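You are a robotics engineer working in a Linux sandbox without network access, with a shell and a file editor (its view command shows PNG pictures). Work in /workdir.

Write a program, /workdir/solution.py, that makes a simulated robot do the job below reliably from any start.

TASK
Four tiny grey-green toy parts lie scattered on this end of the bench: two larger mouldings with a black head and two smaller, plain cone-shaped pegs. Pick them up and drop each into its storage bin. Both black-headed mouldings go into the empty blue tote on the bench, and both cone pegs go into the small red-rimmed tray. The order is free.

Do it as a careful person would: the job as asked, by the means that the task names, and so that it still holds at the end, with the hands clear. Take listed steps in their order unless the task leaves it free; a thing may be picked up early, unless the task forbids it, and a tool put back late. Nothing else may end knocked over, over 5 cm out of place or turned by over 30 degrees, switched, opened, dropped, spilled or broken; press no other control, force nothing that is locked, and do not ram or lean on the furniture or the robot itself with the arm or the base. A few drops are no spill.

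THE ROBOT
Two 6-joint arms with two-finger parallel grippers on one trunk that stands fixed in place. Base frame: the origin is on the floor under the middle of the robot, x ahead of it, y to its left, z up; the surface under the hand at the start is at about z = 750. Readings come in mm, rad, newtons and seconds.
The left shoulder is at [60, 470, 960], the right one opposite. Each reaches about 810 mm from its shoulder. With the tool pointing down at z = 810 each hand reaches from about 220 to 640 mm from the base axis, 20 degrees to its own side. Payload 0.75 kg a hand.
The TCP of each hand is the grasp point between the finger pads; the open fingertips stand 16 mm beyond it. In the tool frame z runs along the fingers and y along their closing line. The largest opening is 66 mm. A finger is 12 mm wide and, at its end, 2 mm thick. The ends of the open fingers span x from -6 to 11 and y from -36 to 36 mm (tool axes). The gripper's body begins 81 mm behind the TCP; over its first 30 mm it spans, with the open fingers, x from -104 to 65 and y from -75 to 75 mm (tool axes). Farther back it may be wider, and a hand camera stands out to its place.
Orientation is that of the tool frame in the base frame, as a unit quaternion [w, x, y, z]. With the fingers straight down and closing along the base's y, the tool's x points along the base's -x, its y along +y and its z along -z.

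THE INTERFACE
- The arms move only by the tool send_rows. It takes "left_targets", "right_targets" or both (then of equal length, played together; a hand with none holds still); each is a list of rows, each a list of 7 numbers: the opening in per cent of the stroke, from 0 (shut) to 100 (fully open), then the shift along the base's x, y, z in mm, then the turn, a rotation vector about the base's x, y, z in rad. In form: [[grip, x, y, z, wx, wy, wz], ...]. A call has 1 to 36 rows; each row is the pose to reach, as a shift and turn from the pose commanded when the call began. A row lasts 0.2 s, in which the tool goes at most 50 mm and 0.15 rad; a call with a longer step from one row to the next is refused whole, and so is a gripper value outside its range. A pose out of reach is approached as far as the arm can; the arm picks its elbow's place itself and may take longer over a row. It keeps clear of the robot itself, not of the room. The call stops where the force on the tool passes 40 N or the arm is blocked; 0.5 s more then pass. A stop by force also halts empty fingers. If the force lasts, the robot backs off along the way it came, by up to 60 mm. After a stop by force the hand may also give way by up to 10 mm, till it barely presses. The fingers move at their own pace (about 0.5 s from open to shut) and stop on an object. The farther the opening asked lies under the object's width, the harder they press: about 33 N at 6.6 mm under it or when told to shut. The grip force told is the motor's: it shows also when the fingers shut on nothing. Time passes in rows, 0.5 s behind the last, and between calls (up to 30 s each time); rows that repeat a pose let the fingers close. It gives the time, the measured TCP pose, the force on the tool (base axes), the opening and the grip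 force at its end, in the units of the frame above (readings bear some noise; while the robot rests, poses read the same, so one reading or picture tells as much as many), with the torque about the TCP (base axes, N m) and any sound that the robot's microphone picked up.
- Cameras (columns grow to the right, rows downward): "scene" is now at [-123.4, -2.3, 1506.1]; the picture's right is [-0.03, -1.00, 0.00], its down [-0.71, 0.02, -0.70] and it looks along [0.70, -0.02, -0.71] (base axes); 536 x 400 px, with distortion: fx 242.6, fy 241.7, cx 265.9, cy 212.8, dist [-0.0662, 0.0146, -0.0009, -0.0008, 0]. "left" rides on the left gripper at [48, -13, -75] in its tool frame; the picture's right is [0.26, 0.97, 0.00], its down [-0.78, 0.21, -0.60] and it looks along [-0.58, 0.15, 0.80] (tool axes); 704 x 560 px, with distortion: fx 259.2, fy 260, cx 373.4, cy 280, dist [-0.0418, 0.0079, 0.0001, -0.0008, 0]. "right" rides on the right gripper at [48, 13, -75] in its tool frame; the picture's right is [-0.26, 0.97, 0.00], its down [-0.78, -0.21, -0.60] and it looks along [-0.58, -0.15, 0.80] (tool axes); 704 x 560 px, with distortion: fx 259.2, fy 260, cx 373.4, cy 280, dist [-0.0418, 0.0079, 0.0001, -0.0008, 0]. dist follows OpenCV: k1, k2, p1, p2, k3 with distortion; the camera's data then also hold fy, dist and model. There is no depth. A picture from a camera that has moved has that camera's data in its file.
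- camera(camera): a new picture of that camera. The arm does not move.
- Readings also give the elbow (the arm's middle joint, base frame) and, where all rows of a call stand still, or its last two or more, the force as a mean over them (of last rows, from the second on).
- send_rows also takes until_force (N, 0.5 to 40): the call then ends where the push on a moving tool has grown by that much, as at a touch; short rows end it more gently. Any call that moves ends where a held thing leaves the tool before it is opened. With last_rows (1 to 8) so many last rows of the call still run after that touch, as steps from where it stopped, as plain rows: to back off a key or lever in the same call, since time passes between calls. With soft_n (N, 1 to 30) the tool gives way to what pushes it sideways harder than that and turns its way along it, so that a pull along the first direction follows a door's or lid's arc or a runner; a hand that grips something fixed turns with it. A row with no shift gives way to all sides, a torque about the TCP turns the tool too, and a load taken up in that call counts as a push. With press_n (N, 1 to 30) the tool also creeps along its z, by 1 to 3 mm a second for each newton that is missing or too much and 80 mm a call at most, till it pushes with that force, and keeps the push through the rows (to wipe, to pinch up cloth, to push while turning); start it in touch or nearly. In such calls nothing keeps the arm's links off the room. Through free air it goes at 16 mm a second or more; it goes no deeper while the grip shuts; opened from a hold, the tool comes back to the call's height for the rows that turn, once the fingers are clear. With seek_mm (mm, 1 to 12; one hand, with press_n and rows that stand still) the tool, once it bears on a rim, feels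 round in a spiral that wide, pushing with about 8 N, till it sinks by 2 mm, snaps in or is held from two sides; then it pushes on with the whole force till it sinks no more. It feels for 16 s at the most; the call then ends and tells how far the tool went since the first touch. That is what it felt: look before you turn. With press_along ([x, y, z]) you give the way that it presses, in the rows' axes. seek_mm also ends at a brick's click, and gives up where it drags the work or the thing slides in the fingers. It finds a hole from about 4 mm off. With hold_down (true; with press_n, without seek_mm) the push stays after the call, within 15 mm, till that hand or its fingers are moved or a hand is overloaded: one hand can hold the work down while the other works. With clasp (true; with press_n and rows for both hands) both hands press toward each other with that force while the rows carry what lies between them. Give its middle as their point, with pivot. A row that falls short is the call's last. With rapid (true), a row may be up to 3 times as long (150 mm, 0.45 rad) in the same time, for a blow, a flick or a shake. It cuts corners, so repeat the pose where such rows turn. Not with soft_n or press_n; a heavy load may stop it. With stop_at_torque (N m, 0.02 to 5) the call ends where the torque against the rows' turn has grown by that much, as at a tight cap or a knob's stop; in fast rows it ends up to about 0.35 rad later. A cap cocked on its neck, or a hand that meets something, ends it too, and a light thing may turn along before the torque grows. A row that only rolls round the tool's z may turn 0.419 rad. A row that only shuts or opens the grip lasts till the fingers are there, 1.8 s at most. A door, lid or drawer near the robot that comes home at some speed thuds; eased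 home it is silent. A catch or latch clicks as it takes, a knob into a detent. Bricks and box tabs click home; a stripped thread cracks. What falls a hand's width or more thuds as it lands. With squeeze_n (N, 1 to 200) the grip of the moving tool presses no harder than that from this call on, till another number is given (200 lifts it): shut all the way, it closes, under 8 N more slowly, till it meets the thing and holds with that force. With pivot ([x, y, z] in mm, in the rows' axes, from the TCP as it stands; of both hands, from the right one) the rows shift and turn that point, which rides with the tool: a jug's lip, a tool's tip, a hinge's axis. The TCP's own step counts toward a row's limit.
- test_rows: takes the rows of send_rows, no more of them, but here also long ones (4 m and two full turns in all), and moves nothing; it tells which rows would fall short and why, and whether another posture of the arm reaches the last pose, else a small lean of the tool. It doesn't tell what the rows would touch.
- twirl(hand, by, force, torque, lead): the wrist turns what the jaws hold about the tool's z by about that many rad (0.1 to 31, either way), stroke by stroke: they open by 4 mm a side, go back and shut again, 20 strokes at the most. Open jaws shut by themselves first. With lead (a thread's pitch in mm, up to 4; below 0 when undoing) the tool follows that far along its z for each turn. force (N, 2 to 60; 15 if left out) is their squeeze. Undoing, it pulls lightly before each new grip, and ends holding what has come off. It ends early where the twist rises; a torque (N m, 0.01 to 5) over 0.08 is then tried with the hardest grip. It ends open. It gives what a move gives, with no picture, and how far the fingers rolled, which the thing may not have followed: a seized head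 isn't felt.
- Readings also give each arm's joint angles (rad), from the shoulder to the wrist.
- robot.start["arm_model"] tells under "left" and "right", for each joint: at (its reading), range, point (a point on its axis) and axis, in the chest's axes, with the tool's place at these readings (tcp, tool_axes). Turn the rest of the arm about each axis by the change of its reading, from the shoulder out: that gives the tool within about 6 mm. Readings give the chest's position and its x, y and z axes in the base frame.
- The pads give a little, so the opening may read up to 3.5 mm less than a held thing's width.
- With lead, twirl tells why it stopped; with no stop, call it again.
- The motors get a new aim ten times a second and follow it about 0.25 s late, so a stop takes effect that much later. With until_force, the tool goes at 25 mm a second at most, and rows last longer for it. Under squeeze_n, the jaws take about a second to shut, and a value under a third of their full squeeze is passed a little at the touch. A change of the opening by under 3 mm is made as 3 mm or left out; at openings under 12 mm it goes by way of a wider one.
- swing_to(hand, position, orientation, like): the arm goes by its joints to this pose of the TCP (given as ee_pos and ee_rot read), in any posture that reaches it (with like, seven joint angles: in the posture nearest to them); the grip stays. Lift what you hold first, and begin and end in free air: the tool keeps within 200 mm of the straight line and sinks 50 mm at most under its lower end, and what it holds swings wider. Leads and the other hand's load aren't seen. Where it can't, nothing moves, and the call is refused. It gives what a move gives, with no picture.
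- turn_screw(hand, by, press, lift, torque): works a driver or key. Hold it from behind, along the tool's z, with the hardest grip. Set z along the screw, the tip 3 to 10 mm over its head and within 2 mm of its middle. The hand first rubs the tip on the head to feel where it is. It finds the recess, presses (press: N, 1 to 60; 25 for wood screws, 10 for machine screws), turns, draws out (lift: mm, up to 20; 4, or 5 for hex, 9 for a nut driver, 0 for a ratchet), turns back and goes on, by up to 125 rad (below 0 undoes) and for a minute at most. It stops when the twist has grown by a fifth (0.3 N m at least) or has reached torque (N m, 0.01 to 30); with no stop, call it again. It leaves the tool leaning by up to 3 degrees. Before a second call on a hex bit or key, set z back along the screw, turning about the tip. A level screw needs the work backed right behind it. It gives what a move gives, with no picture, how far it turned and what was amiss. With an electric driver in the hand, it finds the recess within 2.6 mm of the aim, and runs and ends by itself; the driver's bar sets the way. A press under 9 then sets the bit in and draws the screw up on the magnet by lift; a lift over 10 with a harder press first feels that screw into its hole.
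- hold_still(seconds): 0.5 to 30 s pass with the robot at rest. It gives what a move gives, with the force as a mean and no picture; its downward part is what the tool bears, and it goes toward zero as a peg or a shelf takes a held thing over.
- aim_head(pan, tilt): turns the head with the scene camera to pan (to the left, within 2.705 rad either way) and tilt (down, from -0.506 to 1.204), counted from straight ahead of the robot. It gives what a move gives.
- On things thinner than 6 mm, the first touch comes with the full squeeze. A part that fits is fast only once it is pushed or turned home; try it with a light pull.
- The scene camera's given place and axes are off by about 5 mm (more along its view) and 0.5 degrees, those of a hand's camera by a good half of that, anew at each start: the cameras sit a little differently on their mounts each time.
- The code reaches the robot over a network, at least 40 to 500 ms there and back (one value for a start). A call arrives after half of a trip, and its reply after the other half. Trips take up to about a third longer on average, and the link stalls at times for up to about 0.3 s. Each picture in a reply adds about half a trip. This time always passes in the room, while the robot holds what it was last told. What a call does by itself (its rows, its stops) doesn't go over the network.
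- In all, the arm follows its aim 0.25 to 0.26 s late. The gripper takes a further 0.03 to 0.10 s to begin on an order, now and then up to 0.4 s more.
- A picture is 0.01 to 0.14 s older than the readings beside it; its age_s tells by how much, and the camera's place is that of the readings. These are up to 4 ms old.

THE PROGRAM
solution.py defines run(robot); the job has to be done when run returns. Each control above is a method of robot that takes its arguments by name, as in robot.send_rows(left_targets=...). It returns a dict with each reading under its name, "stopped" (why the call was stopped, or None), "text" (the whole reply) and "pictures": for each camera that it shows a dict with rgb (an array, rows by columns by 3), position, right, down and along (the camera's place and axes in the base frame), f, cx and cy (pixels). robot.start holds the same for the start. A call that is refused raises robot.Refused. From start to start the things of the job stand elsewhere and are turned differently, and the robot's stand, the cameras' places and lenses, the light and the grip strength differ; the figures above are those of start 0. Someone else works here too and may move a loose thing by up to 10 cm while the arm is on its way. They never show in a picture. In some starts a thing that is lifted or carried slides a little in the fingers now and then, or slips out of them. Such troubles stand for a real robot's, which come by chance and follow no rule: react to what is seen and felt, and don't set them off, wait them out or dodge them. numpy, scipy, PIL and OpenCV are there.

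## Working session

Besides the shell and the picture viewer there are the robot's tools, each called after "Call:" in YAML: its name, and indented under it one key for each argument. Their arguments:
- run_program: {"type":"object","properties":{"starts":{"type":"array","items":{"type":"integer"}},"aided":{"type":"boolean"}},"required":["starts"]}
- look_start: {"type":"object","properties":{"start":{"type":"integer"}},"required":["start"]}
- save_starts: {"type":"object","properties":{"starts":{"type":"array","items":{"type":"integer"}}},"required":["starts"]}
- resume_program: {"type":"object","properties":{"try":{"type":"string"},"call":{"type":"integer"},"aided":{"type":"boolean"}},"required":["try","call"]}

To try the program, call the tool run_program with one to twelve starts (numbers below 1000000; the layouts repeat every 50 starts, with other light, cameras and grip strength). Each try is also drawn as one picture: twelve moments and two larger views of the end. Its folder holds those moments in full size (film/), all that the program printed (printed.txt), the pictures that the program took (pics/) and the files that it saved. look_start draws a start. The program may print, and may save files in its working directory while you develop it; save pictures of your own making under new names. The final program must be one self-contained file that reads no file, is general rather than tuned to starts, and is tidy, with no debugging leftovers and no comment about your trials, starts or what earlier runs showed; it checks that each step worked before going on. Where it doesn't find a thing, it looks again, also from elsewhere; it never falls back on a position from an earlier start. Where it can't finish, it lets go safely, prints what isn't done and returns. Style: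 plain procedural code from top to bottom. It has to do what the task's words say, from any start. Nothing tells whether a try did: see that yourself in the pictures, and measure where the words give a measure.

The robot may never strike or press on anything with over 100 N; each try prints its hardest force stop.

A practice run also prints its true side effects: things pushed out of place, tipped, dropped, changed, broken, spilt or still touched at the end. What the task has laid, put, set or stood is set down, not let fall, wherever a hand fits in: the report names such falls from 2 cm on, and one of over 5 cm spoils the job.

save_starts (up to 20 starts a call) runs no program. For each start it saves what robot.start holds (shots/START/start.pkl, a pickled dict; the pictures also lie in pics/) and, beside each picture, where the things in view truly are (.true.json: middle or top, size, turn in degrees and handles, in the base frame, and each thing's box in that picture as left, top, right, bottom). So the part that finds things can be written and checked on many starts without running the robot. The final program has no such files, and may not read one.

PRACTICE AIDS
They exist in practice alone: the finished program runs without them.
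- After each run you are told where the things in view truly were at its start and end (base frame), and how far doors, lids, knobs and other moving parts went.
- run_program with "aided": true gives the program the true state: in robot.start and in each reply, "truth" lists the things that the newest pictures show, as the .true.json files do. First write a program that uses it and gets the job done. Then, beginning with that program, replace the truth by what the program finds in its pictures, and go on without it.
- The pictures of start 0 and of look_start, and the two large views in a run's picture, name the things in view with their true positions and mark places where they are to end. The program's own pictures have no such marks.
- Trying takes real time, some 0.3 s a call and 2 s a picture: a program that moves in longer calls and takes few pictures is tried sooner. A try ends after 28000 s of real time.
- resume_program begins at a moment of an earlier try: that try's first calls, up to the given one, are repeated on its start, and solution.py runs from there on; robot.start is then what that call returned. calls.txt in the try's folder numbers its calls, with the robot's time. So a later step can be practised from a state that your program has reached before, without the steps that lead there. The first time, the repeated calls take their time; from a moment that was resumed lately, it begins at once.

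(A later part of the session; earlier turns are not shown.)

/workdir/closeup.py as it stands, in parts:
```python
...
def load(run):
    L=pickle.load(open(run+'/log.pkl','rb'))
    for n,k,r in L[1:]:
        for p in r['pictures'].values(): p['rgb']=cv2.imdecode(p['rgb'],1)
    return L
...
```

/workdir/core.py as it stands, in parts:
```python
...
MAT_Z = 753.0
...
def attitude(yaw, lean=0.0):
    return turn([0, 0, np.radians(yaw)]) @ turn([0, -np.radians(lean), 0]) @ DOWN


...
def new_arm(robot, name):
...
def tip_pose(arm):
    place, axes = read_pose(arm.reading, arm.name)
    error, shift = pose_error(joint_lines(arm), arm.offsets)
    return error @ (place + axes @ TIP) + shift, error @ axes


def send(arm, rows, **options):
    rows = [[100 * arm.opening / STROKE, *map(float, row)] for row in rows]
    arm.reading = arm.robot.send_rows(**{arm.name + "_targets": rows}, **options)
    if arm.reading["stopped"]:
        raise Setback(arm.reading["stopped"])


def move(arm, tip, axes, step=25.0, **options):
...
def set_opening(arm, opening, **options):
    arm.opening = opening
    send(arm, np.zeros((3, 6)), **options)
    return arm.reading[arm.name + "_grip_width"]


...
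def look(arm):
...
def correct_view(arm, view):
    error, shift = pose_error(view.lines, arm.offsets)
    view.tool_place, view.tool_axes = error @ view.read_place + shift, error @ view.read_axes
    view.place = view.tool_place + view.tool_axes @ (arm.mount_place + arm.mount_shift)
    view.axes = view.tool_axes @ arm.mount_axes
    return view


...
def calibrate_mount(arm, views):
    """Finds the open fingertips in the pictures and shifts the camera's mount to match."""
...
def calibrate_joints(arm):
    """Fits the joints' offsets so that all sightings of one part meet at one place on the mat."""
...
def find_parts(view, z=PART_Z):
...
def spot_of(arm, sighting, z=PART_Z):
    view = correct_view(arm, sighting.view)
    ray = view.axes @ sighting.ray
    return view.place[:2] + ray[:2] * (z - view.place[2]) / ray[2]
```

```bash
cd /workdir && cat exp2.py rec.py closeup.py bins0.py sheet.py
```

```text
def status(arm, tag):
    tip, axes = tip_pose(arm)
    r = arm.reading
    print(tag, "tip", tip.round(1), "F", r.get(arm.name + "_mean force"), "w", r[arm.name + "_grip_width"], "ff", r[arm.name + "_finger_force"])


def touch_down(arm):
    lag, log = 0, []
    for _ in range(14):
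        before = tip_pose(arm)[0][2]
        send(arm, [[0, 0, -1.2, 0, 0, 0]] * 3)
        z = tip_pose(arm)[0][2]
        lag = max(0, lag + 1.2 - (before - z)) if before - z < 0.7 else 0
        log.append("%.1f/%.1f" % (z, arm.reading[arm.name + "_mean force"][2]))
        if lag > 1.5: break
    print("touch", *log)


def run(robot):
    truth = robot.start["truth"]
    rng = np.random.default_rng(int(robot.start["left_ee_pos"][0] * 10))
    tote = np.array([t["centre"] for t in truth if "tote" in t["name"]][0])
    things = [t for t in truth if t["name"][:4] in ("blac", "cone")]
    arms = {n: new_arm(robot, n) for n in ("left", "right")}
    move(arms["right"], np.array([270, -330, 960.]), attitude(0))
    def true_thing(xy):
        T = [t for t in robot.log[-1][2]["truth"] if t["name"][:4] in ("blac", "cone")]
        return min(T, key=lambda t: np.linalg.norm(t["centre"][:2] - xy))
    for name in ("left", "right"):
        arm = arms[name]
        cy = tote[1] + (280 if name == "left" else 10)
        views, tracks = [], []
        for dx, dy, z, yaw in ((-200, 0, 960, 0), (-160, -50, 900, 30), (-200, 40, 865, -30)):
            move(arm, np.array([tote[0] + dx, cy + dy, z]), attitude(yaw))
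            views.append(look(arm))
        calibrate_mount(arm, views)
        for view in views:
            for s in find_parts(correct_view(arm, view)):
                d = [np.linalg.norm(spot_of(arm, t[-1]) - s.xy) for t in tracks]
                if d and min(d) < 22: tracks[int(np.argmin(d))].append(s)
                else: tracks.append([s]); arm.tracks.append(tracks[-1])
            calibrate_joints(arm)
        todo = [t for t in things if (name == "left") == ("cone" in t["name"]) and np.hypot(*(np.array(t["centre"]) - arm.shoulder)[:2]) < 545 and (t["centre"][0] < tote[0] - 170 or name == "left")]
        for n, thing in enumerate(todo):
          xy = np.array(thing["centre"][:2])
          for rel in rng.permutation([0, 30, 65, 90, -65] if name == "left" else [0, 45, 90, 135]):
            yaw = (thing["yaw"] + rel + 90) % 180 - 90
            axes = attitude(np.clip(yaw, -86, 86))
            arm.opening = 32
            track = []; arm.tracks.append(track)
            squeeze = int(rng.choice([10, 18, 30]))
            try:
                for h in (70, 28, 11):
                    move(arm, np.r_[xy, MAT_Z + h], axes)
                    s = min(find_parts(look(arm)), key=lambda s: np.linalg.norm(s.xy - xy))
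                    if h > 20: track.append(s); calibrate_joints(arm)
                    xy = spot_of(arm, s)
                thing = true_thing(xy)
                move(arm, np.r_[xy, MAT_Z + 5], axes)
                touch_down(arm)
                err = axes.T @ np.r_[xy - tip_pose(arm)[0][:2], 0]
                set_opening(arm, 0, squeeze_n=squeeze); status(arm, "shut")
                w0 = arm.reading[name + "_grip_width"]
                send(arm, [[0, 0, 6 * i, 0, 0, 0] for i in range(1, 9)])
                w1 = arm.reading[name + "_grip_width"]
                move(arm, np.r_[xy + [-20, 30], MAT_Z + 40], axes)
                move(arm, np.r_[xy, MAT_Z + 30], axes)
                w2 = arm.reading[name + "_grip_width"]
                look(arm); after = true_thing(xy)
                print("TRIAL", thing["name"][:4], "tilt", thing["tilt"], "rel", (round(yaw - thing["yaw"]) + 90) % 180 - 90, "sq", squeeze, "err", err[:2], "w", w0, w1, w2, "after", after["centre"][2], after["tilt"], (round(yaw - after["yaw"]) + 90) % 180 - 90)
                if w2 > 2:
                    move(arm, np.r_[xy, MAT_Z + 12], axes, step=8); move(arm, np.r_[xy, MAT_Z + 4], axes)
                    set_opening(arm, 30)
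            except Setback as e:
                print("TRIAL setback", e)
            arm.opening = 32
            move(arm, np.r_[tip_pose(arm)[0][:2], MAT_Z + 90], axes)
            look(arm); thing = true_thing(xy); xy = np.array(thing["centre"][:2])
            if xy[0] > tote[0] - 160 and name == "right": break
        arm.opening = STROKE
        move(arm, np.array([270, 330 if name == "left" else -330, 960.]), attitude(0))


import pickle as _pickle, traceback as _tb
np.set_printoptions(precision=2, suppress=True, linewidth=200)
_inner = run


class _Rec:
    def __init__(s, robot):
        s._r = robot; s.start = robot.start; s.Refused = robot.Refused; s.log = [("start", {}, robot.start)]
    def __getattr__(s, n):
        f = getattr(s._r, n)
        def g(**k):
            r = f(**k)
            q = {a: b for a, b in r.items() if a != "text"}
            q["pictures"] = {c: {**p, "rgb": cv2.imencode(".png", np.ascontiguousarray(p["rgb"]))[1]} for c, p in r.get("pictures", {}).items()}
            s.log.append((n, k, q))
            if r.get("stopped"): print("   [call %d stopped: %s]" % (len(s.log) - 1, r["stopped"]))
            return r
        return g


def run(robot):
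    import builtins, io
    rec = _Rec(robot)
    out = open("trace.txt", "w")
    def p(*a):
        builtins.print("%3d" % (len(rec.log) - 1), *a, file=out); out.flush()
    globals()["print"] = p
    try:
        _inner(rec)
    except Exception:
        p(_tb.format_exc()); builtins.print(_tb.format_exc())
    finally:
        _pickle.dump(rec.log, open("log.pkl", "wb"))
import pickle,sys,cv2,numpy as np
def load(run):
    L=pickle.load(open(run+'/log.pkl','rb'))
    for n,k,r in L[1:]:
        for p in r['pictures'].values(): p['rgb']=cv2.imdecode(p['rgb'],1)
    return L
if __name__=='__main__':
    L=load(sys.argv[1]); T=[]
    for i in map(int,sys.argv[2:]):
        if L[i][0]!='camera': continue
        p=list(L[i][2]['pictures'].values())[0]
        im=cv2.resize(p['rgb'][160:290,300:450,::-1],None,fx=2.5,fy=2.5,interpolation=cv2.INTER_CUBIC); cv2.putText(im,str(i),(3,14),0,0.5,(0,255,255)); T.append(im)
    while len(T)%5: T.append(T[0]*0)
    cv2.imwrite('v.png',np.vstack([np.hstack(T[i:i+5]) for i in range(0,len(T),5)]))
import pickle,sys,glob,json
from kin import *
from scipy.optimize import least_squares
np.set_printoptions(precision=1, suppress=True, linewidth=200)
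def rays(p,uv):
    K=np.array([[p['f'],0,p['cx']],[0,p['fy'],p['cy']],[0,0,1]])
    n=cv2.undistortPoints(np.asarray(uv,float).reshape(-1,1,2),K,np.array(p['dist'],float)).reshape(-1,2)
    return np.c_[n,np.ones(len(n))]@camR(p).T
def hit(p,d,z): return p['position'][:2]+d[:,:2]*((z-p['position'][2])/d[:,2:])
def sdf(xy,pose,half,r):
    c,s=np.cos(pose[2]),np.sin(pose[2]); q=np.abs((xy-pose[:2])@np.array([[c,-s],[s,c]]))-half+r
    return np.linalg.norm(np.maximum(q,0),axis=-1)+np.minimum(q.max(-1),0)-r
E={'tote':[],'tray':[]};T=[]
for s in range(40):
    d=pickle.load(open(f'shots/{s}/start.pkl','rb')); p=d['pictures']['scene']
    tr={t['name'][-4:]:t['centre'] for t in json.load(open(f'shots/{s}/pics/000_scene.true.json'))['things']}
    I=p['rgb'].astype(np.float32); L=np.log(I+12); im=p['rgb'][...,::-1].copy()
    blue=(I[...,2]-I[...,0]>0.5*I[...,2])&(I[...,2]>50)&(L[...,2]-L[...,1]>0.3)
    blue=cv2.morphologyEx(blue.astype(np.uint8),cv2.MORPH_OPEN,np.ones((3,3)))
    dark=cv2.dilate(((I.max(2)<0.5*np.median(I.max(2)[blue>0]))&(blue==0)).astype(np.uint8),np.ones((3,3)))
    C=np.vstack([c[:,0] for c in cv2.findContours(blue,cv2.RETR_EXTERNAL,cv2.CHAIN_APPROX_NONE)[0] if len(c)>20])
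    C=C[dark[C[:,1],C[:,0]]==0]; im[C[:,1],C[:,0]]=(0,255,255)
    D=rays(p,C); secs=[(hit(p,D,z),np.array([100,155])-i) for z,i in((820,0),(808,0),(790,6),(770,10),(751,14))]
    def f(x):
        r=np.min([sdf(xy,x,h,14) for xy,h in secs],0); return np.where(r>0,r,r*0.4)
    c=(secs[1][0].min(0)+secs[1][0].max(0))/2
    r=least_squares(f,np.r_[c,0],loss='soft_l1',f_scale=2,x_scale=[1,1,.01]); E['tote'].append(np.r_[r.x[:2]-tr['tote'][:2],np.degrees(r.x[2]),np.median(r.fun),np.mean(abs(r.fun)<4)])
    red=(L[...,0]-L[...,1]>0.25)&(L[...,0]-L[...,2]>0.2)&(I[...,0]>70)
    C=np.argwhere(red)[:,::-1]; D=rays(p,C); xy=hit(p,D,773); k=(xy[:,0]>300)&(xy[:,0]<750)&(xy[:,1]>-100)&(xy[:,1]<480)&(D[:,2]<0); xy=xy[k]; C=C[k]; im[C[:,1],C[:,0]]=(0,255,0)
    c=np.percentile(xy,[3,97],axis=0).mean(0)
    r=least_squares(lambda x:sdf(xy,x,np.array([53,98]),12),np.r_[c,0],loss='soft_l1',f_scale=2,x_scale=[1,1,.01]); E['tray'].append(np.r_[r.x[:2]-tr['tray'][:2],np.degrees(r.x[2]),np.median(r.fun),np.mean(abs(r.fun)<4),len(xy)])
    u=proj(p,np.array(tr['tote'])*.6+np.array(tr['tray'])*.4)[0].astype(int); T.append(cv2.resize(im[max(0,u[1]-45):u[1]+45,u[0]-110:u[0]+110],(330,135)))
print(np.c_[E['tote'],E['tray']]); print(np.mean(E['tote'],0),np.std(E['tote'],0),np.mean(E['tray'],0),np.std(E['tray'],0))
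cv2.imwrite('v.png',np.vstack([np.hstack(T[i:i+5]) for i in range(0,40,5)]))
import sys,glob,cv2,numpy as np,os
def sheet(files,out,cols=4,sc=0.6,crop=None):
    T=[]
    for f in files:
        im=cv2.imread(f)
        if im.shape[:2]!=(560,704): im=cv2.resize(im,(704,560))
        if crop: im=im[crop[1]:crop[3],crop[0]:crop[2]]
        im=cv2.resize(im,None,fx=sc,fy=sc,interpolation=cv2.INTER_AREA if sc<1 else cv2.INTER_CUBIC)
        cv2.putText(im,os.path.basename(f)[:-4],(3,14),0,0.5,(0,255,255),1)
        T.append(im)
    while len(T)%cols: T.append(T[0]*0)
    cv2.imwrite(out,np.vstack([np.hstack(T[i:i+cols]) for i in range(0,len(T),cols)]))
if __name__=='__main__':
    sheet(sys.argv[4:],sys.argv[1],int(sys.argv[2]),float(sys.argv[3]))
```

View /workdir/start0/pics/000_scene.png

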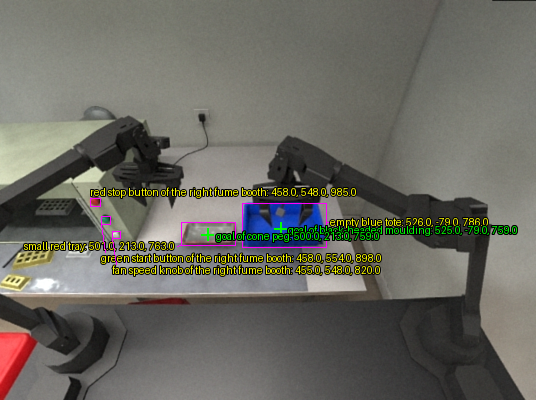

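```bash
cd /workdir && ls runs runs/006_start4 && cat runs/006_start4/trace.txt | cut -c1-250 | grep -v joints | head -120; cat shots/0/pics/000_scene.true.json | head -c 3000
```

```text
runs:
003_start0
004_start0
004_start4
005_start15
005_start3
006_start10
006_start3
006_start4

runs/006_start4:
calls.txt
film
film.png
log.pkl
pics
printed.txt
solution.py
trace.txt
  7 mount left [-2.22 -2.25  0.84] [-0.18  0.75  0.21 -0.83]
 18 touch 756.1/5.4 754.3/5.5 754.0/7.7 754.0/11.6
 19 shut tip [375.8 189.1 754.1] F [-1.23, -0.55, 14.69] w 12.9 ff 8.1
 23 TRIAL cone tilt 82 rel 0 sq 10 err [-1.15  0.09] w 12.9 12.5 12.5 after 794.0 86 -4
 38 touch 755.1/4.9 754.4/6.8 754.3/10.7
 39 shut tip [376.9 187.7 754. ] F [2.08, -1.35, 7.51] w 8.6 ff 33.4
 43 TRIAL cone tilt 82 rel -90 sq 30 err [-0.37 -2.16] w 8.6 8.2 8.2 after 795.0 85 88
 60 touch 756.8/5.2 755.3/5.0 755.0/5.4 754.4/8.4 754.3/11.1
 61 shut tip [380.4 187.7 754.1] F [-0.57, -3.13, 10.81] w 2.7 ff 33.3
 65 TRIAL cone tilt 82 rel 65 sq 30 err [ 0.08 -0.94] w 2.7 2.7 2.7 after 806.0 63 -53
 81 touch 755.0/5.1 754.7/5.5 754.0/7.3 754.0/8.4
 82 shut tip [390.7 186.5 753.9] F [-5.02, 1.1, 8.01] w 0.0 ff 11.6
 86 TRIAL cone tilt 82 rel -65 sq 18 err [-1.26 -0.62] w 0.0 0.0 0.0 after 755.0 82 -5
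101 touch 758.6/4.9 757.1/5.1 756.3/5.3 754.2/4.8 754.0/7.5 754.0/9.1
102 shut tip [452.8 179.5 753.9] F [-0.85, 0.09, 8.26] w 0.0 ff 25.8
106 TRIAL cone tilt 82 rel 30 sq 30 err [ 1.34 -0.47] w 0.0 0.0 0.0 after 755.0 82 29
118 touch 754.8/5.3 754.3/5.4 754.2/6.9
119 shut tip [361.6 261.  753.7] F [-6.28, 4.54, 6.13] w 0.0 ff 3.7
123 TRIAL cone tilt 82 rel 65 sq 18 err [-0.24 -2.6 ] w 0.0 0.0 0.0 after 755.0 82 -88
137 touch 757.0/6.5 756.1/6.5 754.0/7.2 753.4/8.9 753.4/11.9
138    [call 138 stopped: stopped in row 1 (left hand): the force on the tool passed its limit at 40 N (the readings are from after the stop); the commanded pose is now the measured one]
138 TRIAL setback stopped in row 1 (left hand): the force on the tool passed its limit at 40 N (the readings are from after the stop); the commanded pose is now the measured one
151 touch 810.6/10.6 807.3/9.4 807.5/9.5 807.5/10.5
152 shut tip [425.7  -6.8 780.5] F [-4.43, 6.37, 3.32] w 0.4 ff 0.1
156 TRIAL blac tilt 0 rel -62 sq 18 err [-50.81   6.8 ] w 0.4 0.4 0.4 after 757.0 0 -62
167 touch 821.3/7.9 821.5/8.2
168 shut tip [426.6 -14.2 821.7] F [-5.95, 8.58, 8.18] w 0.0 ff 24.3
172 TRIAL blac tilt 0 rel 30 sq 30 err [ -8.33 -51.63] w 0.0 0.0 0.0 after 757.0 0 30
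179    [call 179 stopped: stopped in row 3 (left hand): the force on the tool passed its limit at 40 N (the readings are from after the stop); the commanded pose is now the measured one]
179 TRIAL setback stopped in row 3 (left hand): the force on the tool passed its limit at 40 N (the readings are from after the stop); the commanded pose is now the measured one
188 mount right [0.99 0.8  0.39] [-0.14 -0.58  0.12  0.52]
197 touch 755.1/6.6 755.0/9.2
198 shut tip [340.8 -71.8 755.2] F [-3.81, -6.37, 8.41] w 16.0 ff 32.7
202 TRIAL blac tilt 0 rel -90 sq 30 err [-3.76 -0.4 ] w 16.0 16.0 16.0 after 783.0 2 -89
218 touch 756.2/4.8 755.7/4.6 755.2/5.8 755.2/7.8
219 shut tip [344.5 -67.7 755.2] F [-4.0, -5.52, 8.96] w 11.3 ff 12.4
223 TRIAL blac tilt 0 rel 45 sq 10 err [-0.02  0.92] w 11.3 11.7 11.3 after 781.0 0 34
239 touch 756.8/4.5 755.2/5.4 755.3/7.7 755.3/9.0
240 shut tip [341.6 -69.5 755.1] F [-6.56, -10.14, 7.69] w 10.9 ff 33.0
244 TRIAL blac tilt 0 rel -45 sq 30 err [0.56 1.88] w 10.9 10.9 10.9 after 783.0 0 -25
260 touch 756.4/5.1 755.2/5.4 755.3/6.1 755.3/9.0
261 shut tip [344.5 -66.7 755.2] F [-8.72, -12.3, 8.85] w 12.1 ff 11.7
265 TRIAL blac tilt 0 rel 0 sq 10 err [ 0.35 -1.16] w 12.1 12.1 12.1 after 784.0 1 1
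{"time_s": 0.0, "things": [{"name": "black-headed moulding", "centre": [416.0, 101.0, 757.0], "size": [18.0, 13.0, 7.0], "yaw": -11.0, "tilt": 0, "foot_top_z": [753.0, 760.0]}, {"name": "empty blue tote", "centre": [526.0, -79.0, 786.0], "size": [310.0, 200.0, 68.0], "yaw": -90.0, "tilt": 1, "foot_top_z": [750.0, 822.0], "box": [242, 203, 326, 247]}, {"name": "black-headed moulding", "centre": [385.0, -114.0, 757.0], "size": [18.0, 13.0, 7.0], "yaw": -48.0, "tilt": 0, "foot_top_z": [753.0, 760.0]}, {"name": "cone peg", "centre": [323.0, 180.0, 755.0], "size": [11.0, 6.0, 13.0], "yaw": -90.0, "tilt": 82, "foot_top_z": [751.0, 759.0]}, {"name": "small red tray", "centre": [501.0, 213.0, 763.0], "size": [200.0, 110.0, 22.0], "yaw": -90.0, "tilt": 2, "foot_top_z": [750.0, 776.0], "box": [181, 222, 235, 245]}, {"name": "cone peg", "centre": [308.0, 254.0, 755.0], "size": [11.0, 6.0, 13.0], "yaw": -20.0, "tilt": 82, "foot_top_z": [751.0, 759.0]}, {"name": "red stop button of the right fume booth", "centre": [458.0, 548.0, 985.0], "handles": [[450.0, 548.0, 985.0]], "moves": "slides", "axis": [1.0, 0.0, 0.0], "now": -0.0, "shut_open": [0.0, 4.0], "box": [90, 198, 100, 206]}, {"name": "green start button of the right fume booth", "centre": [458.0, 554.0, 898.0], "handles": [[450.0, 554.0, 898.0]], "moves": "slides", "axis": [1.0, 0.0, 0.0], "now": -0.0, "shut_open": [0.0, 4.0], "box": [101, 216, 110, 224]}, {"name": "fan speed knob of the right fume booth", "centre": [455.0, 548.0, 820.0], "handles": [[452.0, 548.0, 820.0]], "moves": "turns", "axis": [1.0, 0.0, 0.0], "pivot": [468.0, 548.0, 820.0], "now": 0.0, "shut_open": [0.0, 120.0], "box": [112, 231, 120, 238]}]}
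```

```bash
cd /workdir && python3 - <<'E'
from closeup import load
L=load('runs/006_start4')
print([i for i,l in enumerate(L) if l[0]=='camera'][:40])
E
python3 closeup.py runs/006_start4 9 11 13 23 28 30 32 34 43 48 190 192 194 202 207; ls runs/006_start4/pics | head
```

```text
[3, 5, 7, 9, 11, 13, 23, 28, 30, 32, 34, 43, 48, 50, 52, 54, 65, 70, 72, 74, 76, 86, 88, 90, 92, 94, 106, 108, 110, 112, 114, 123, 125, 127, 129, 131, 140, 142, 144, 146]
000_left.json
000_left.png
000_right.json
000_right.png
000_scene.json
000_scene.png
003_left.json
003_left.png
006_left.json
006_left.png
```

View /workdir/v.png

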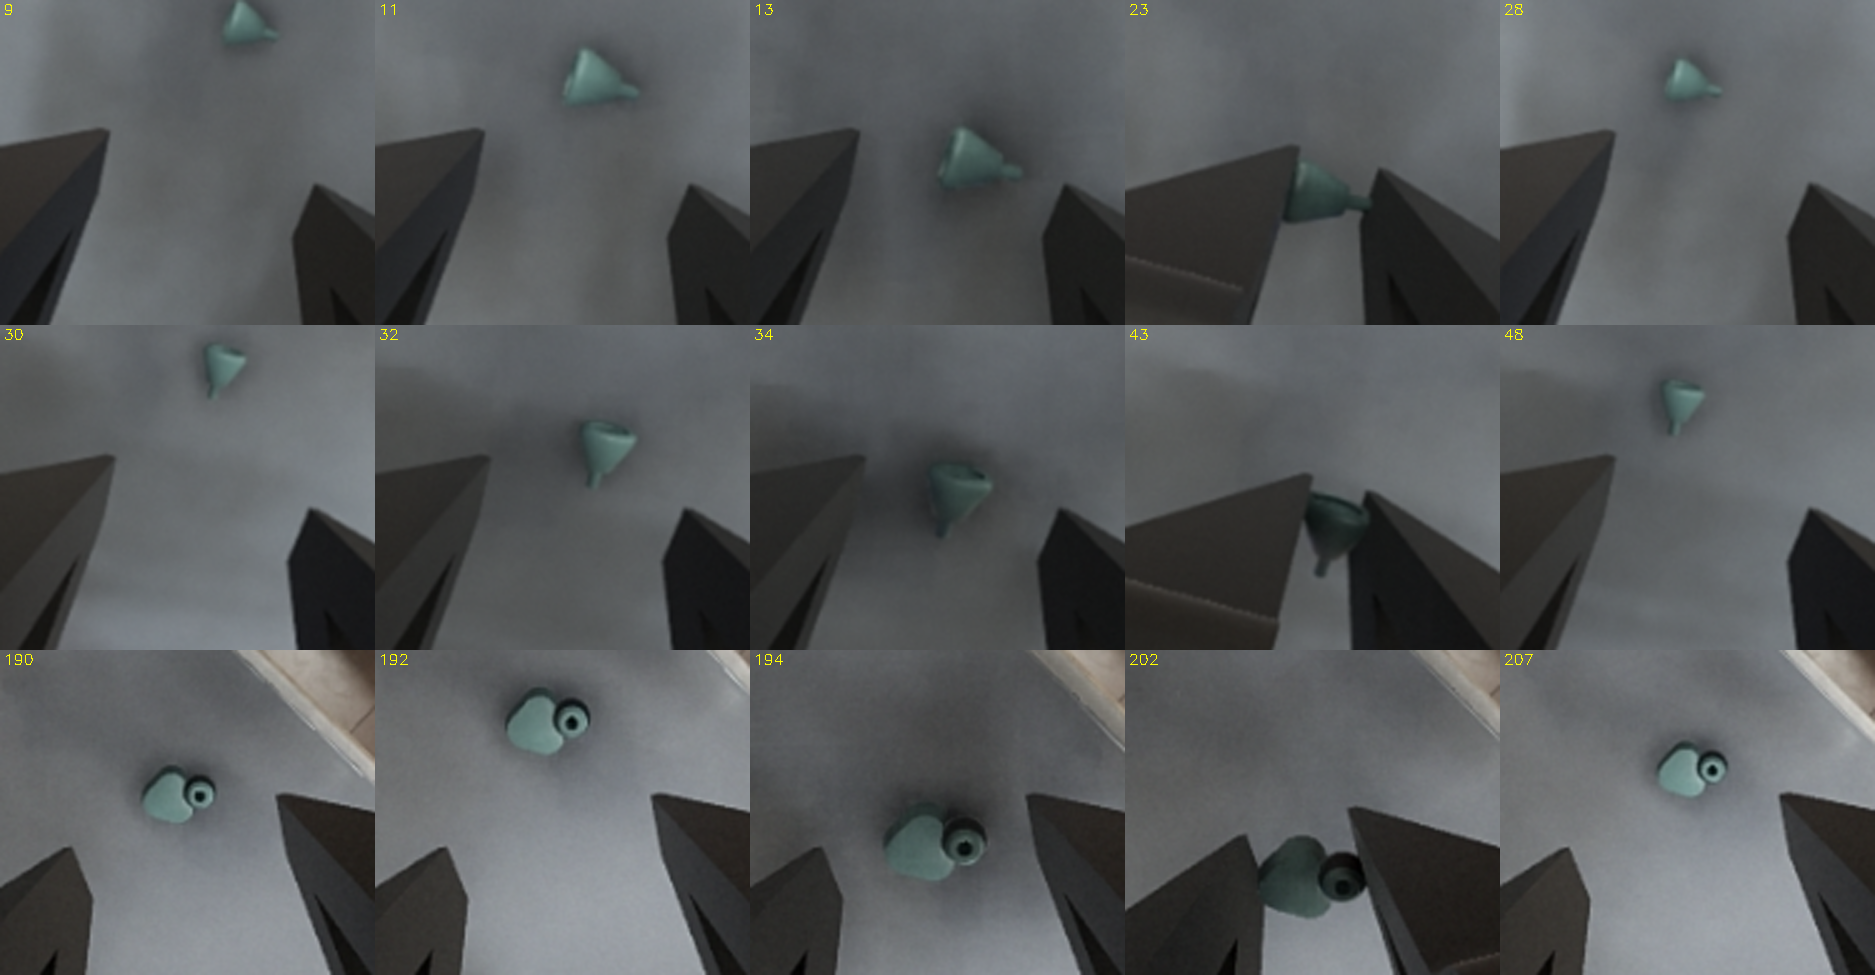

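```bash
cd /workdir && cat > exp3.py <<'E'


def st(arm):
    r = arm.reading
    return "%.1f/%.1f" % (tip_pose(arm)[0][2], (r.get(arm.name + "_mean force") or r[arm.name + "_contact_force"])[2])


def fz(arm):
    return arm.reading[arm.name + "_mean force"][2]


def run(robot):
    truth = robot.start["truth"]
    rng = np.random.default_rng(int(robot.start["left_ee_pos"][0] * 10))
    tote = np.array([t["centre"] for t in truth if "tote" in t["name"]][0])
    things = [t for t in truth if t["name"][:4] in ("blac", "cone")]
    arms = {n: new_arm(robot, n) for n in ("left", "right")}
    move(arms["right"], np.array([270, -330, 960.]), attitude(0))
    def true_thing(xy):
        T = [t for t in robot.log[-1][2]["truth"] if t["name"][:4] in ("cone",)]
        return min(T, key=lambda t: np.linalg.norm(t["centre"][:2] - xy))
    name = "left"
    arm = arms[name]
    cy = tote[1] + 280
    views, tracks = [], []
    for dx, dy, z, yaw in ((-200, 0, 960, 0), (-160, -50, 900, 30), (-200, 40, 865, -30)):
        move(arm, np.array([tote[0] + dx, cy + dy, z]), attitude(yaw))
        views.append(look(arm))
    calibrate_mount(arm, views)
    for view in views:
        for s in find_parts(correct_view(arm, view)):
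            d = [np.linalg.norm(spot_of(arm, t[-1]) - s.xy) for t in tracks]
            if d and min(d) < 22: tracks[int(np.argmin(d))].append(s)
            else: tracks.append([s]); arm.tracks.append(tracks[-1])
        calibrate_joints(arm)
    for n, thing in enumerate([t for t in things if "cone" in t["name"]]):
        home = xy = np.array(thing["centre"][:2])
        for trial in range(8):
            rel = (0, 90)[(trial + n) % 2]
            yaw = (thing["yaw"] + rel + 90) % 180 - 90
            if abs(yaw) > 86: yaw = np.sign(yaw) * 86
            axes = attitude(yaw)
            tipdir = np.array([np.cos(np.radians(thing["yaw"] + 90)), np.sin(np.radians(thing["yaw"] + 90))])
            aim = tipdir * (3.0 if rel == 0 else -2.5) * (thing["tilt"] > 60)
            arm.opening = 26
            track = []; arm.tracks.append(track)
            squeeze = int(rng.choice([3, 5, 7]))
            try:
                for h in (70, 28, 11):
                    move(arm, np.r_[xy + aim, MAT_Z + h], axes)
                    s = min(find_parts(look(arm)), key=lambda s: np.linalg.norm(s.xy - xy))
                    if h > 20 and trial < 2: track.append(s); calibrate_joints(arm)
                    xy = spot_of(arm, s)
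                thing = true_thing(xy)
                move(arm, np.r_[xy + aim, MAT_Z + 5], axes)
                send(arm, np.zeros((2, 6)))
                log = [st(arm)]; f0 = fz(arm); over = 0
                for i in range(8):
                    z0 = tip_pose(arm)[0][2]
                    send(arm, [[0, 0, -2, 0, 0, 0]] * 3); log.append(st(arm))
                    over = max(0, over + 2 - (z0 - tip_pose(arm)[0][2]))
                    if over > 2 and fz(arm) > f0 + 3: break
                log.append("over %.1f up" % over)
                back = rng.choice([2, 5, 8])
                send(arm, [[0, 0, over, 0, 0, 0]] * 3); log.append(st(arm))
                send(arm, [[0, 0, back, 0, 0, 0]] * 3); log.append(st(arm))
                print(*log)
                look(arm)
                err = axes.T @ np.r_[xy + aim - tip_pose(arm)[0][:2], 0]
                w0 = set_opening(arm, 0, squeeze_n=squeeze); ff = arm.reading[name + "_finger_force"]; s0 = st(arm)
                look(arm); mid = true_thing(xy)
                send(arm, [[0, 0, 6 * i, 0, 0, 0] for i in range(1, 9)])
                w1 = arm.reading[name + "_grip_width"]
                move(arm, np.r_[home + [-20, 30], MAT_Z + 40], axes)
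                move(arm, np.r_[home, MAT_Z + 30], axes)
                w2 = arm.reading[name + "_grip_width"]
                look(arm); after = true_thing(xy)
                print("TRIAL", "tilt", thing["tilt"], "rel", (round(yaw - thing["yaw"]) + 90) % 180 - 90, "sq", squeeze, "back", back, "err", err[:2].round(1), "w", w0, w1, w2, "ff", ff, s0, "mid", mid["tilt"], "after", after["centre"][2], after["tilt"], (round(yaw - after["yaw"]) + 90) % 180 - 90)
                if w2 > 2:
                    move(arm, np.r_[home, MAT_Z + 12], axes, step=8); move(arm, np.r_[home, MAT_Z + 3], axes)
                    set_opening(arm, 26, squeeze_n=200)
            except Setback as e:
                print("TRIAL setback", e)
            arm.opening = 26
            move(arm, np.r_[tip_pose(arm)[0][:2], MAT_Z + 90], axes)
            look(arm); thing = true_thing(xy); xy = np.array(thing["centre"][:2])
            if np.linalg.norm(xy - home) > 45 or thing["centre"][2] > 765: print("gone", thing); break
E
cat core.py exp3.py rec.py > solution.py
```

```text
(no output)
```

Call:
run_program:
  starts: [4,10,21]
  aided: true

```text
start 4: the program ran to its end; ended at 262 s after 244 calls; force stops 0; side effects: none; picture: runs/007_start4/film.png
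truly, at the start (base frame, mm): black-headed moulding middle [334.0, -71.0, 757.0], turned 146.0 degrees; empty blue tote middle [576.0, -79.0, 786.0], turned -90.0 degrees; black-headed moulding middle [445.0, -64.0, 757.0], turned -3.0 degrees; cone peg middle [373.0, 180.0, 755.0], turned -90.0 degrees; small red tray middle [551.0, 212.0, 763.0], turned -90.0 degrees; cone peg middle [358.0, 254.0, 755.0], turned -20.0 degrees; red stop button of the right fume booth middle [508.0, 548.0, 985.0], slid to -0.0 (shut 0.0, open 4.0); green start button of the right fume booth middle [508.0, 554.0, 898.0], slid to -0.0 (shut 0.0, open 4.0); fan speed knob of the right fume booth middle [505.0, 548.0, 820.0], turned to 0.0 degrees (shut 0.0, open 120.0)
truly, at the end (base frame, mm): black-headed moulding middle [334.0, -71.0, 757.0], turned 146.0 degrees; empty blue tote middle [576.0, -79.0, 786.0], turned -90.0 degrees; small red tray middle [551.0, 212.0, 763.0], turned -90.0 degrees; cone peg middle [354.0, 300.0, 755.0], turned -60.0 degrees; fan speed knob of the right fume booth middle [505.0, 548.0, 820.0], turned to 0.0 degrees (shut 0.0, open 120.0); red stop button of the right fume booth middle [508.0, 548.0, 985.0], slid to -0.0 (shut 0.0, open 4.0)
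truly, parts that move: red stop button of the right fume booth slides from 0 (shut) to 4 (open) mm: -0 at the start, -0 to -0 on the way, -0 at the end; green start button of the right fume booth slides from 0 (shut) to 4 (open) mm: -0 at the start, -0 to -0 on the way, -0 at the end; fan speed knob of the right fume booth turns from 0 (shut) to 120 (open) degrees: 0 at the start, 0 to 0 on the way, 0 at the end

start 10: the program ran to its end; ended at 324 s after 243 calls; force stops 1, the hardest at 40 N; side effects: none; picture: runs/007_start10/film.png
truly, at the start (base frame, mm): black-headed moulding middle [364.0, -74.0, 757.0], turned 20.0 degrees; empty blue tote middle [526.0, -79.0, 786.0], turned -90.0 degrees; black-headed moulding middle [335.0, -36.0, 757.0], turned -173.0 degrees; cone peg middle [323.0, 180.0, 755.0], turned -90.0 degrees; small red tray middle [501.0, 213.0, 763.0], turned -90.0 degrees; cone peg middle [308.0, 254.0, 755.0], turned -20.0 degrees; red stop button of the right fume booth middle [458.0, 548.0, 985.0], slid to -0.0 (shut 0.0, open 4.0); green start button of the right fume booth middle [458.0, 554.0, 898.0], slid to -0.0 (shut 0.0, open 4.0); fan speed knob of the right fume booth middle [455.0, 548.0, 820.0], turned to 0.0 degrees (shut 0.0, open 120.0)
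truly, at the end (base frame, mm): black-headed moulding middle [364.0, -74.0, 757.0], turned 20.0 degrees; empty blue tote middle [526.0, -79.0, 786.0], turned -90.0 degrees; black-headed moulding middle [335.0, -36.0, 757.0], turned -173.0 degrees; cone peg middle [384.0, 158.0, 755.0], turned -110.0 degrees; small red tray middle [501.0, 213.0, 763.0], turned -90.0 degrees; cone peg middle [290.0, 235.0, 755.0], turned -127.0 degrees; fan speed knob of the right fume booth middle [455.0, 548.0, 820.0], turned to 0.0 degrees (shut 0.0, open 120.0); green start button of the right fume booth middle [458.0, 554.0, 898.0], slid to -0.0 (shut 0.0, open 4.0); red stop button of the right fume booth middle [458.0, 548.0, 985.0], slid to -0.0 (shut 0.0, open 4.0)
truly, parts that move: red stop button of the right fume booth slides from 0 (shut) to 4 (open) mm: -0 at the start, -0 to -0 on the way, -0 at the end; green start button of the right fume booth slides from 0 (shut) to 4 (open) mm: -0 at the start, -0 to -0 on the way, -0 at the end; fan speed knob of the right fume booth turns from 0 (shut) to 120 (open) degrees: 0 at the start, 0 to 0 on the way, 0 at the end

start 21: the program ran to its end; ended at 393 s after 298 calls; force stops 0; side effects: none; picture: runs/007_start21/film.png
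truly, at the start (base frame, mm): black-headed moulding middle [352.0, 31.0, 757.0], turned 31.0 degrees; empty blue tote middle [526.0, -79.0, 786.0], turned -90.0 degrees; black-headed moulding middle [267.0, -133.0, 757.0], turned 121.0 degrees; cone peg middle [323.0, 180.0, 755.0], turned -90.0 degrees; small red tray middle [501.0, 213.0, 763.0], turned -90.0 degrees; cone peg middle [308.0, 254.0, 755.0], turned -20.0 degrees; red stop button of the right fume booth middle [458.0, 548.0, 985.0], slid to -0.0 (shut 0.0, open 4.0); green start button of the right fume booth middle [458.0, 554.0, 898.0], slid to -0.0 (shut 0.0, open 4.0); fan speed knob of the right fume booth middle [455.0, 548.0, 820.0], turned to 0.0 degrees (shut 0.0, open 120.0)
truly, at the end (base frame, mm): black-headed moulding middle [352.0, 31.0, 757.0], turned 31.0 degrees; empty blue tote middle [526.0, -79.0, 786.0], turned -90.0 degrees; black-headed moulding middle [267.0, -133.0, 757.0], turned 121.0 degrees; cone peg middle [342.0, 199.0, 755.0], turned -17.0 degrees; small red tray middle [501.0, 213.0, 763.0], turned -90.0 degrees; cone peg middle [342.0, 288.0, 756.0], turned 17.0 degrees; fan speed knob of the right fume booth middle [455.0, 548.0, 820.0], turned to 0.0 degrees (shut 0.0, open 120.0); green start button of the right fume booth middle [458.0, 554.0, 898.0], slid to -0.0 (shut 0.0, open 4.0); red stop button of the right fume booth middle [458.0, 548.0, 985.0], slid to -0.0 (shut 0.0, open 4.0)
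truly, parts that move: red stop button of the right fume booth slides from 0 (shut) to 4 (open) mm: -0 at the start, -0 to -0 on the way, -0 at the end; green start button of the right fume booth slides from 0 (shut) to 4 (open) mm: -0 at the start, -0 to -0 on the way, -0 at the end; fan speed knob of the right fume booth turns from 0 (shut) to 120 (open) degrees: 0 at the start, 0 to 0 on the way, 0 at the end
```

```bash
cd /workdir && for s in 4 10 21; do echo == $s; grep -v joints runs/007_start$s/trace.txt | cut -c1-220; done
```

```text
== 4
  7 mount left [-2.22 -2.25  0.84] [-0.18  0.75  0.21 -0.83]
 20 756.9/4.3 754.6/5.4 754.3/8.0 754.2/12.6 over 3.5 up 754.1/8.7 754.2/4.9
 27 TRIAL tilt 82 rel 4 sq 7 back 2 err [-2.8  0.7] w 12.9 12.9 12.9 ff 8.6 754.2/4.5 mid 85 after 795.0 87 4
 45 757.8/5.4 755.4/5.6 754.3/8.0 754.3/11.9 over 2.9 up 754.3/10.0 754.3/6.3
 52 TRIAL tilt 82 rel -90 sq 5 back 2 err [-1.  -0.7] w 6.2 6.6 6.6 ff 27.1 754.4/3.9 mid 78 after 795.0 80 89
 70 757.7/5.4 756.1/4.9 754.5/5.2 754.4/9.8 over 2.7 up 754.4/6.7 754.5/-2.5
 77 TRIAL tilt 82 rel 0 sq 3 back 8 err [ 2.6 -3.4] w 13.3 13.3 13.3 ff 2.9 754.6/-1.3 mid 106 after 798.0 108 -1
 95 756.7/5.3 754.3/7.2 754.3/10.4 754.2/15.6 over 3.9 up 754.3/10.4 754.4/1.2
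102 TRIAL tilt 82 rel -90 sq 7 back 5 err [-1.4 -0.6] w 0.0 0.0 0.0 ff 7.4 754.3/0.7 mid 82 after 755.0 82 34
117 756.2/5.1 754.8/5.5 754.5/7.5 754.4/12.6 over 4.2 up 754.4/7.0 754.5/3.2
124 TRIAL tilt 82 rel 0 sq 7 back 2 err [-2.1 -0.8] w 12.9 12.9 12.9 ff 6.6 754.5/1.9 mid 82 after 794.0 82 1
141 755.0/3.6 754.7/7.2 754.4/9.7 over 3.4 up 754.4/7.1 754.9/-2.8
148 TRIAL tilt 82 rel -90 sq 3 back 8 err [-0.2 -7.1] w 2.7 2.7 2.7 ff 5.2 755.5/-0.9 mid 90 after 807.0 91 -66
166 756.7/3.6 754.4/4.9 754.2/8.5 754.1/12.6 over 3.7 up 754.1/8.8 754.3/0.8
173 TRIAL tilt 82 rel 0 sq 7 back 5 err [-3.  -0.2] w 12.5 12.5 12.5 ff 7.3 754.1/0.8 mid 119 after 798.0 120 2
191 756.5/4.9 754.5/5.1 754.5/8.1 754.4/11.9 over 3.9 up 754.4/7.3 754.6/0.0
198 TRIAL tilt 82 rel -90 sq 7 back 5 err [ 1.3 -3.8] w 0.0 0.0 0.0 ff 0.5 754.5/-0.4 mid 82 after 755.0 82 -48
213 757.2/5.1 755.6/5.3 754.2/6.2 754.1/11.9 over 2.8 up 754.1/7.6 754.3/-5.0
220 TRIAL tilt 82 rel -90 sq 7 back 8 err [ 1.2 -2.3] w 0.0 0.0 0.0 ff 19.8 754.7/-5.2 mid 82 after 755.0 82 -66
235 757.3/5.9 755.3/6.0 753.9/7.5 753.8/14.1 over 2.5 up 753.9/9.4 753.7/-1.2
242 TRIAL tilt 82 rel 0 sq 5 back 5 err [-4.4  1.3] w 0.0 0.0 0.0 ff 6.5 754.3/0.0 mid 82 after 755.0 82 16
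244 gone {'name': 'cone peg', 'centre': [354.0, 300.0, 755.0], 'size': [11.0, 6.0, 13.0], 'yaw': -60.0, 'tilt': 82, 'foot_top_z': [751.0, 759.0]}
== 10
  7 mount left [-3.04  0.33 -1.39] [-0.04  0.17  0.05 -0.18]
 19 754.6/5.6 754.3/9.8 754.3/14.2 over 3.7 up 754.3/9.9 754.6/4.3
 26 TRIAL tilt 82 rel 4 sq 5 back 2 err [-3.2  2.3] w 12.9 12.9 12.9 ff 5.6 755.0/4.3 mid 110 after 797.0 112 1
 44 756.8/5.6 755.5/5.8 754.5/9.5 754.5/13.7 over 3.7 up 754.5/7.6 754.7/-4.2
 51 TRIAL tilt 82 rel -90 sq 7 back 8 err [-2.8 -4.3] w 0.0 0.0 0.0 ff 4.4 754.9/-3.6 mid 82 after 755.0 82 -68
 53 gone {'name': 'cone peg', 'centre': [384.0, 158.0, 755.0], 'size': [11.0, 6.0, 13.0], 'yaw': -110.0, 'tilt': 82, 'foot_top_z': [751.0, 759.0]}
 66 757.5/5.5 756.1/6.3 754.1/8.3 754.1/11.6 over 2.6 up 754.1/5.4 754.4/-3.2
 73 TRIAL tilt 82 rel -90 sq 5 back 5 err [ 1.1 -0.3] w 9.5 9.5 9.5 ff 8.2 754.8/-1.9 mid 80 after 790.0 79 -89
 91 757.7/5.5 756.0/6.8 754.1/7.1 753.9/12.0 over 2.2 up 753.8/10.5 754.1/-7.3
 98 TRIAL tilt 82 rel 0 sq 7 back 8 err [-5.8 -2.8] w 8.4 8.4 8.4 ff 8.6 754.3/-3.9 mid 82 after 789.0 81 3
117 758.5/6.0 756.1/6.3 754.9/6.5 754.0/10.4 754.0/16.8 over 3.9 up 754.0/10.0 754.0/-2.0
124 TRIAL tilt 82 rel -90 sq 3 back 5 err [ 0.7 -2.7] w 4.9 4.9 4.9 ff 4.1 754.0/-0.7 mid 69 after 794.0 68 1
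142 756.4/6.2 754.6/6.4 754.1/9.3 754.0/14.7 over 3.6 up 753.9/9.5 754.1/-6.2
149 TRIAL tilt 82 rel 0 sq 7 back 8 err [-2.9 -5.7] w 13.1 13.1 13.1 ff 4.9 754.4/-3.2 mid 104 after 791.0 102 5
167 756.4/6.4 753.9/5.6 753.8/10.3 753.8/16.6 over 3.9 up 753.8/7.2 753.8/0.4
174 TRIAL tilt 82 rel -88 sq 3 back 2 err [-2.6  1.8] w 6.1 6.1 6.1 ff 2.6 754.2/0.4 mid 75 after 792.0 74 -86
192 757.7/6.4 756.0/6.1 754.1/6.7 753.8/13.5 over 2.1 up 753.8/10.8 753.8/4.1
199 TRIAL tilt 82 rel 0 sq 7 back 2 err [0.7 0.4] w 13.1 12.9 12.9 ff 5.5 753.9/6.4 mid 98 after 792.0 97 1
217 756.2/6.3 754.1/6.9 754.0/10.9 754.0/17.6 over 3.9 up 754.0/8.2 754.3/-6.5
224 TRIAL tilt 82 rel -87 sq 5 back 8 err [-5.7  5.2] w 0.0 0.0 0.0 ff 17.1 754.8/-5.5 mid 82 after 755.0 82 40
239 758.8/6.2 756.9/6.3 756.1/9.8 756.0/14.8 over 3.1 up 756.0/11.6 756.1/0.2
241    [call 241 stopped: stopped in row 1 (left hand): the force on the tool passed its limit at 40 N (the readings are from after the stop); the commanded pose is now the measured one]
241 TRIAL setback stopped in row 1 (left hand): the force on the tool passed its limit at 40 N (the readings are from after the stop); the commanded pose is now the measured one
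== 21
  7 mount left [-1.6   3.28 -1.36] [-0.15  0.6   0.17 -0.67]
 20 757.4/4.3 754.5/5.2 754.4/10.8 754.3/14.9 over 3.9 up 754.3/9.0 754.7/-4.0
 27 TRIAL tilt 82 rel 4 sq 5 back 8 err [-3.9  3. ] w 13.1 13.1 13.1 ff 6.2 754.8/-1.8 mid 110 after 797.0 112 4
 45 757.4/5.8 755.3/5.4 754.4/10.1 754.4/14.0 over 3.1 up 754.4/10.7 754.7/-1.8
 52 TRIAL tilt 82 rel -90 sq 3 back 8 err [-0.5 -2.3] w 0.0 0.0 0.0 ff 5.2 754.7/-1.4 mid 82 after 755.0 82 -87
 67 757.2/6.0 755.6/5.8 754.2/9.2 754.2/12.8 over 3.1 up 754.2/7.6 754.7/0.1
 74 TRIAL tilt 82 rel -1 sq 3 back 5 err [ 1.1 -0.9] w 12.8 12.8 12.8 ff 5.2 754.7/0.7 mid 97 after 795.0 98 0
 92 756.8/4.5 755.5/5.6 754.6/10.3 754.6/15.0 over 3.7 up 754.6/10.3 754.7/-0.2
 99 TRIAL tilt 82 rel -90 sq 5 back 5 err [-1. -1.] w 6.7 6.7 6.7 ff 3.1 754.6/0.1 mid 75 after 795.0 76 -80
117 757.6/5.7 755.5/5.5 754.5/10.0 754.5/14.4 over 3.0 up 754.5/9.8 754.6/5.4
124 TRIAL tilt 82 rel 0 sq 3 back 2 err [-0.9  0.8] w 13.1 13.1 13.1 ff 3.6 754.3/5.8 mid 98 after 795.0 99 1
142 757.0/5.8 755.2/5.6 754.5/10.6 754.5/14.8 over 3.5 up 754.5/9.9 754.5/5.2
149 TRIAL tilt 82 rel -90 sq 7 back 2 err [ 0.3 -1.2] w 4.5 4.8 4.8 ff 7.9 754.4/4.4 mid 71 after 796.0 72 -9
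166 755.7/3.5 754.7/5.8 754.7/10.1 over 3.0 up 754.7/6.2 754.8/1.9
173 TRIAL tilt 82 rel 0 sq 5 back 2 err [-2.6  1.3] w 12.8 12.8 12.8 ff 6.8 754.5/2.1 mid 82 after 793.0 87 2
191 756.6/4.9 754.6/7.4 754.5/11.3 754.5/16.0 over 3.9 up 754.5/11.5 754.7/-2.1
198 TRIAL tilt 82 rel -90 sq 3 back 8 err [ 0.1 -3.8] w 0.0 0.0 0.0 ff 20.5 754.8/-1.7 mid 82 after 755.0 82 55
213 757.2/6.2 754.6/6.4 754.2/10.7 754.1/18.2 over 3.5 up 754.2/10.5 754.5/-2.9
220 TRIAL tilt 82 rel -90 sq 5 back 5 err [ 0.7 -1.8] w 10.2 10.2 10.2 ff 11.5 754.5/-0.8 mid 95 after 795.0 94 48
238 757.0/6.4 754.9/6.4 754.1/13.2 754.1/18.2 over 3.2 up 754.1/13.6 754.3/-0.7
245 TRIAL tilt 82 rel 0 sq 7 back 5 err [-1.1 -0.2] w 13.4 13.4 13.4 ff 5.1 754.4/0.2 mid 109 after 797.0 110 -15
263 757.1/6.2 755.3/6.2 754.4/11.5 754.3/17.3 over 3.2 up 754.4/11.4 754.2/-1.0
270 TRIAL tilt 82 rel -90 sq 7 back 5 err [-1.3  1.6] w 9.6 9.6 9.6 ff 4.9 754.2/-0.1 mid 82 after 792.0 84 -90
288 757.5/6.1 755.1/6.2 754.3/10.0 754.2/18.7 over 3.1 up 754.2/12.3 754.3/6.3
295 TRIAL tilt 78 rel 0 sq 7 back 2 err [ 0.8 -0.6] w 13.1 13.1 13.1 ff 6.2 754.3/4.3 mid 78 after 791.0 79 5
296    [call 296 stopped: stopped in row 5 (left hand): the held thing left the tool; the commanded pose is now the measured one]
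296 TRIAL setback stopped in row 5 (left hand): the held thing left the tool; the commanded pose is now the measured one
298 gone {'name': 'cone peg', 'centre': [342.0, 288.0, 756.0], 'size': [11.0, 6.0, 13.0], 'yaw': 17.0, 'tilt': 78, 'foot_top_z': [749.0, 763.0]}
```

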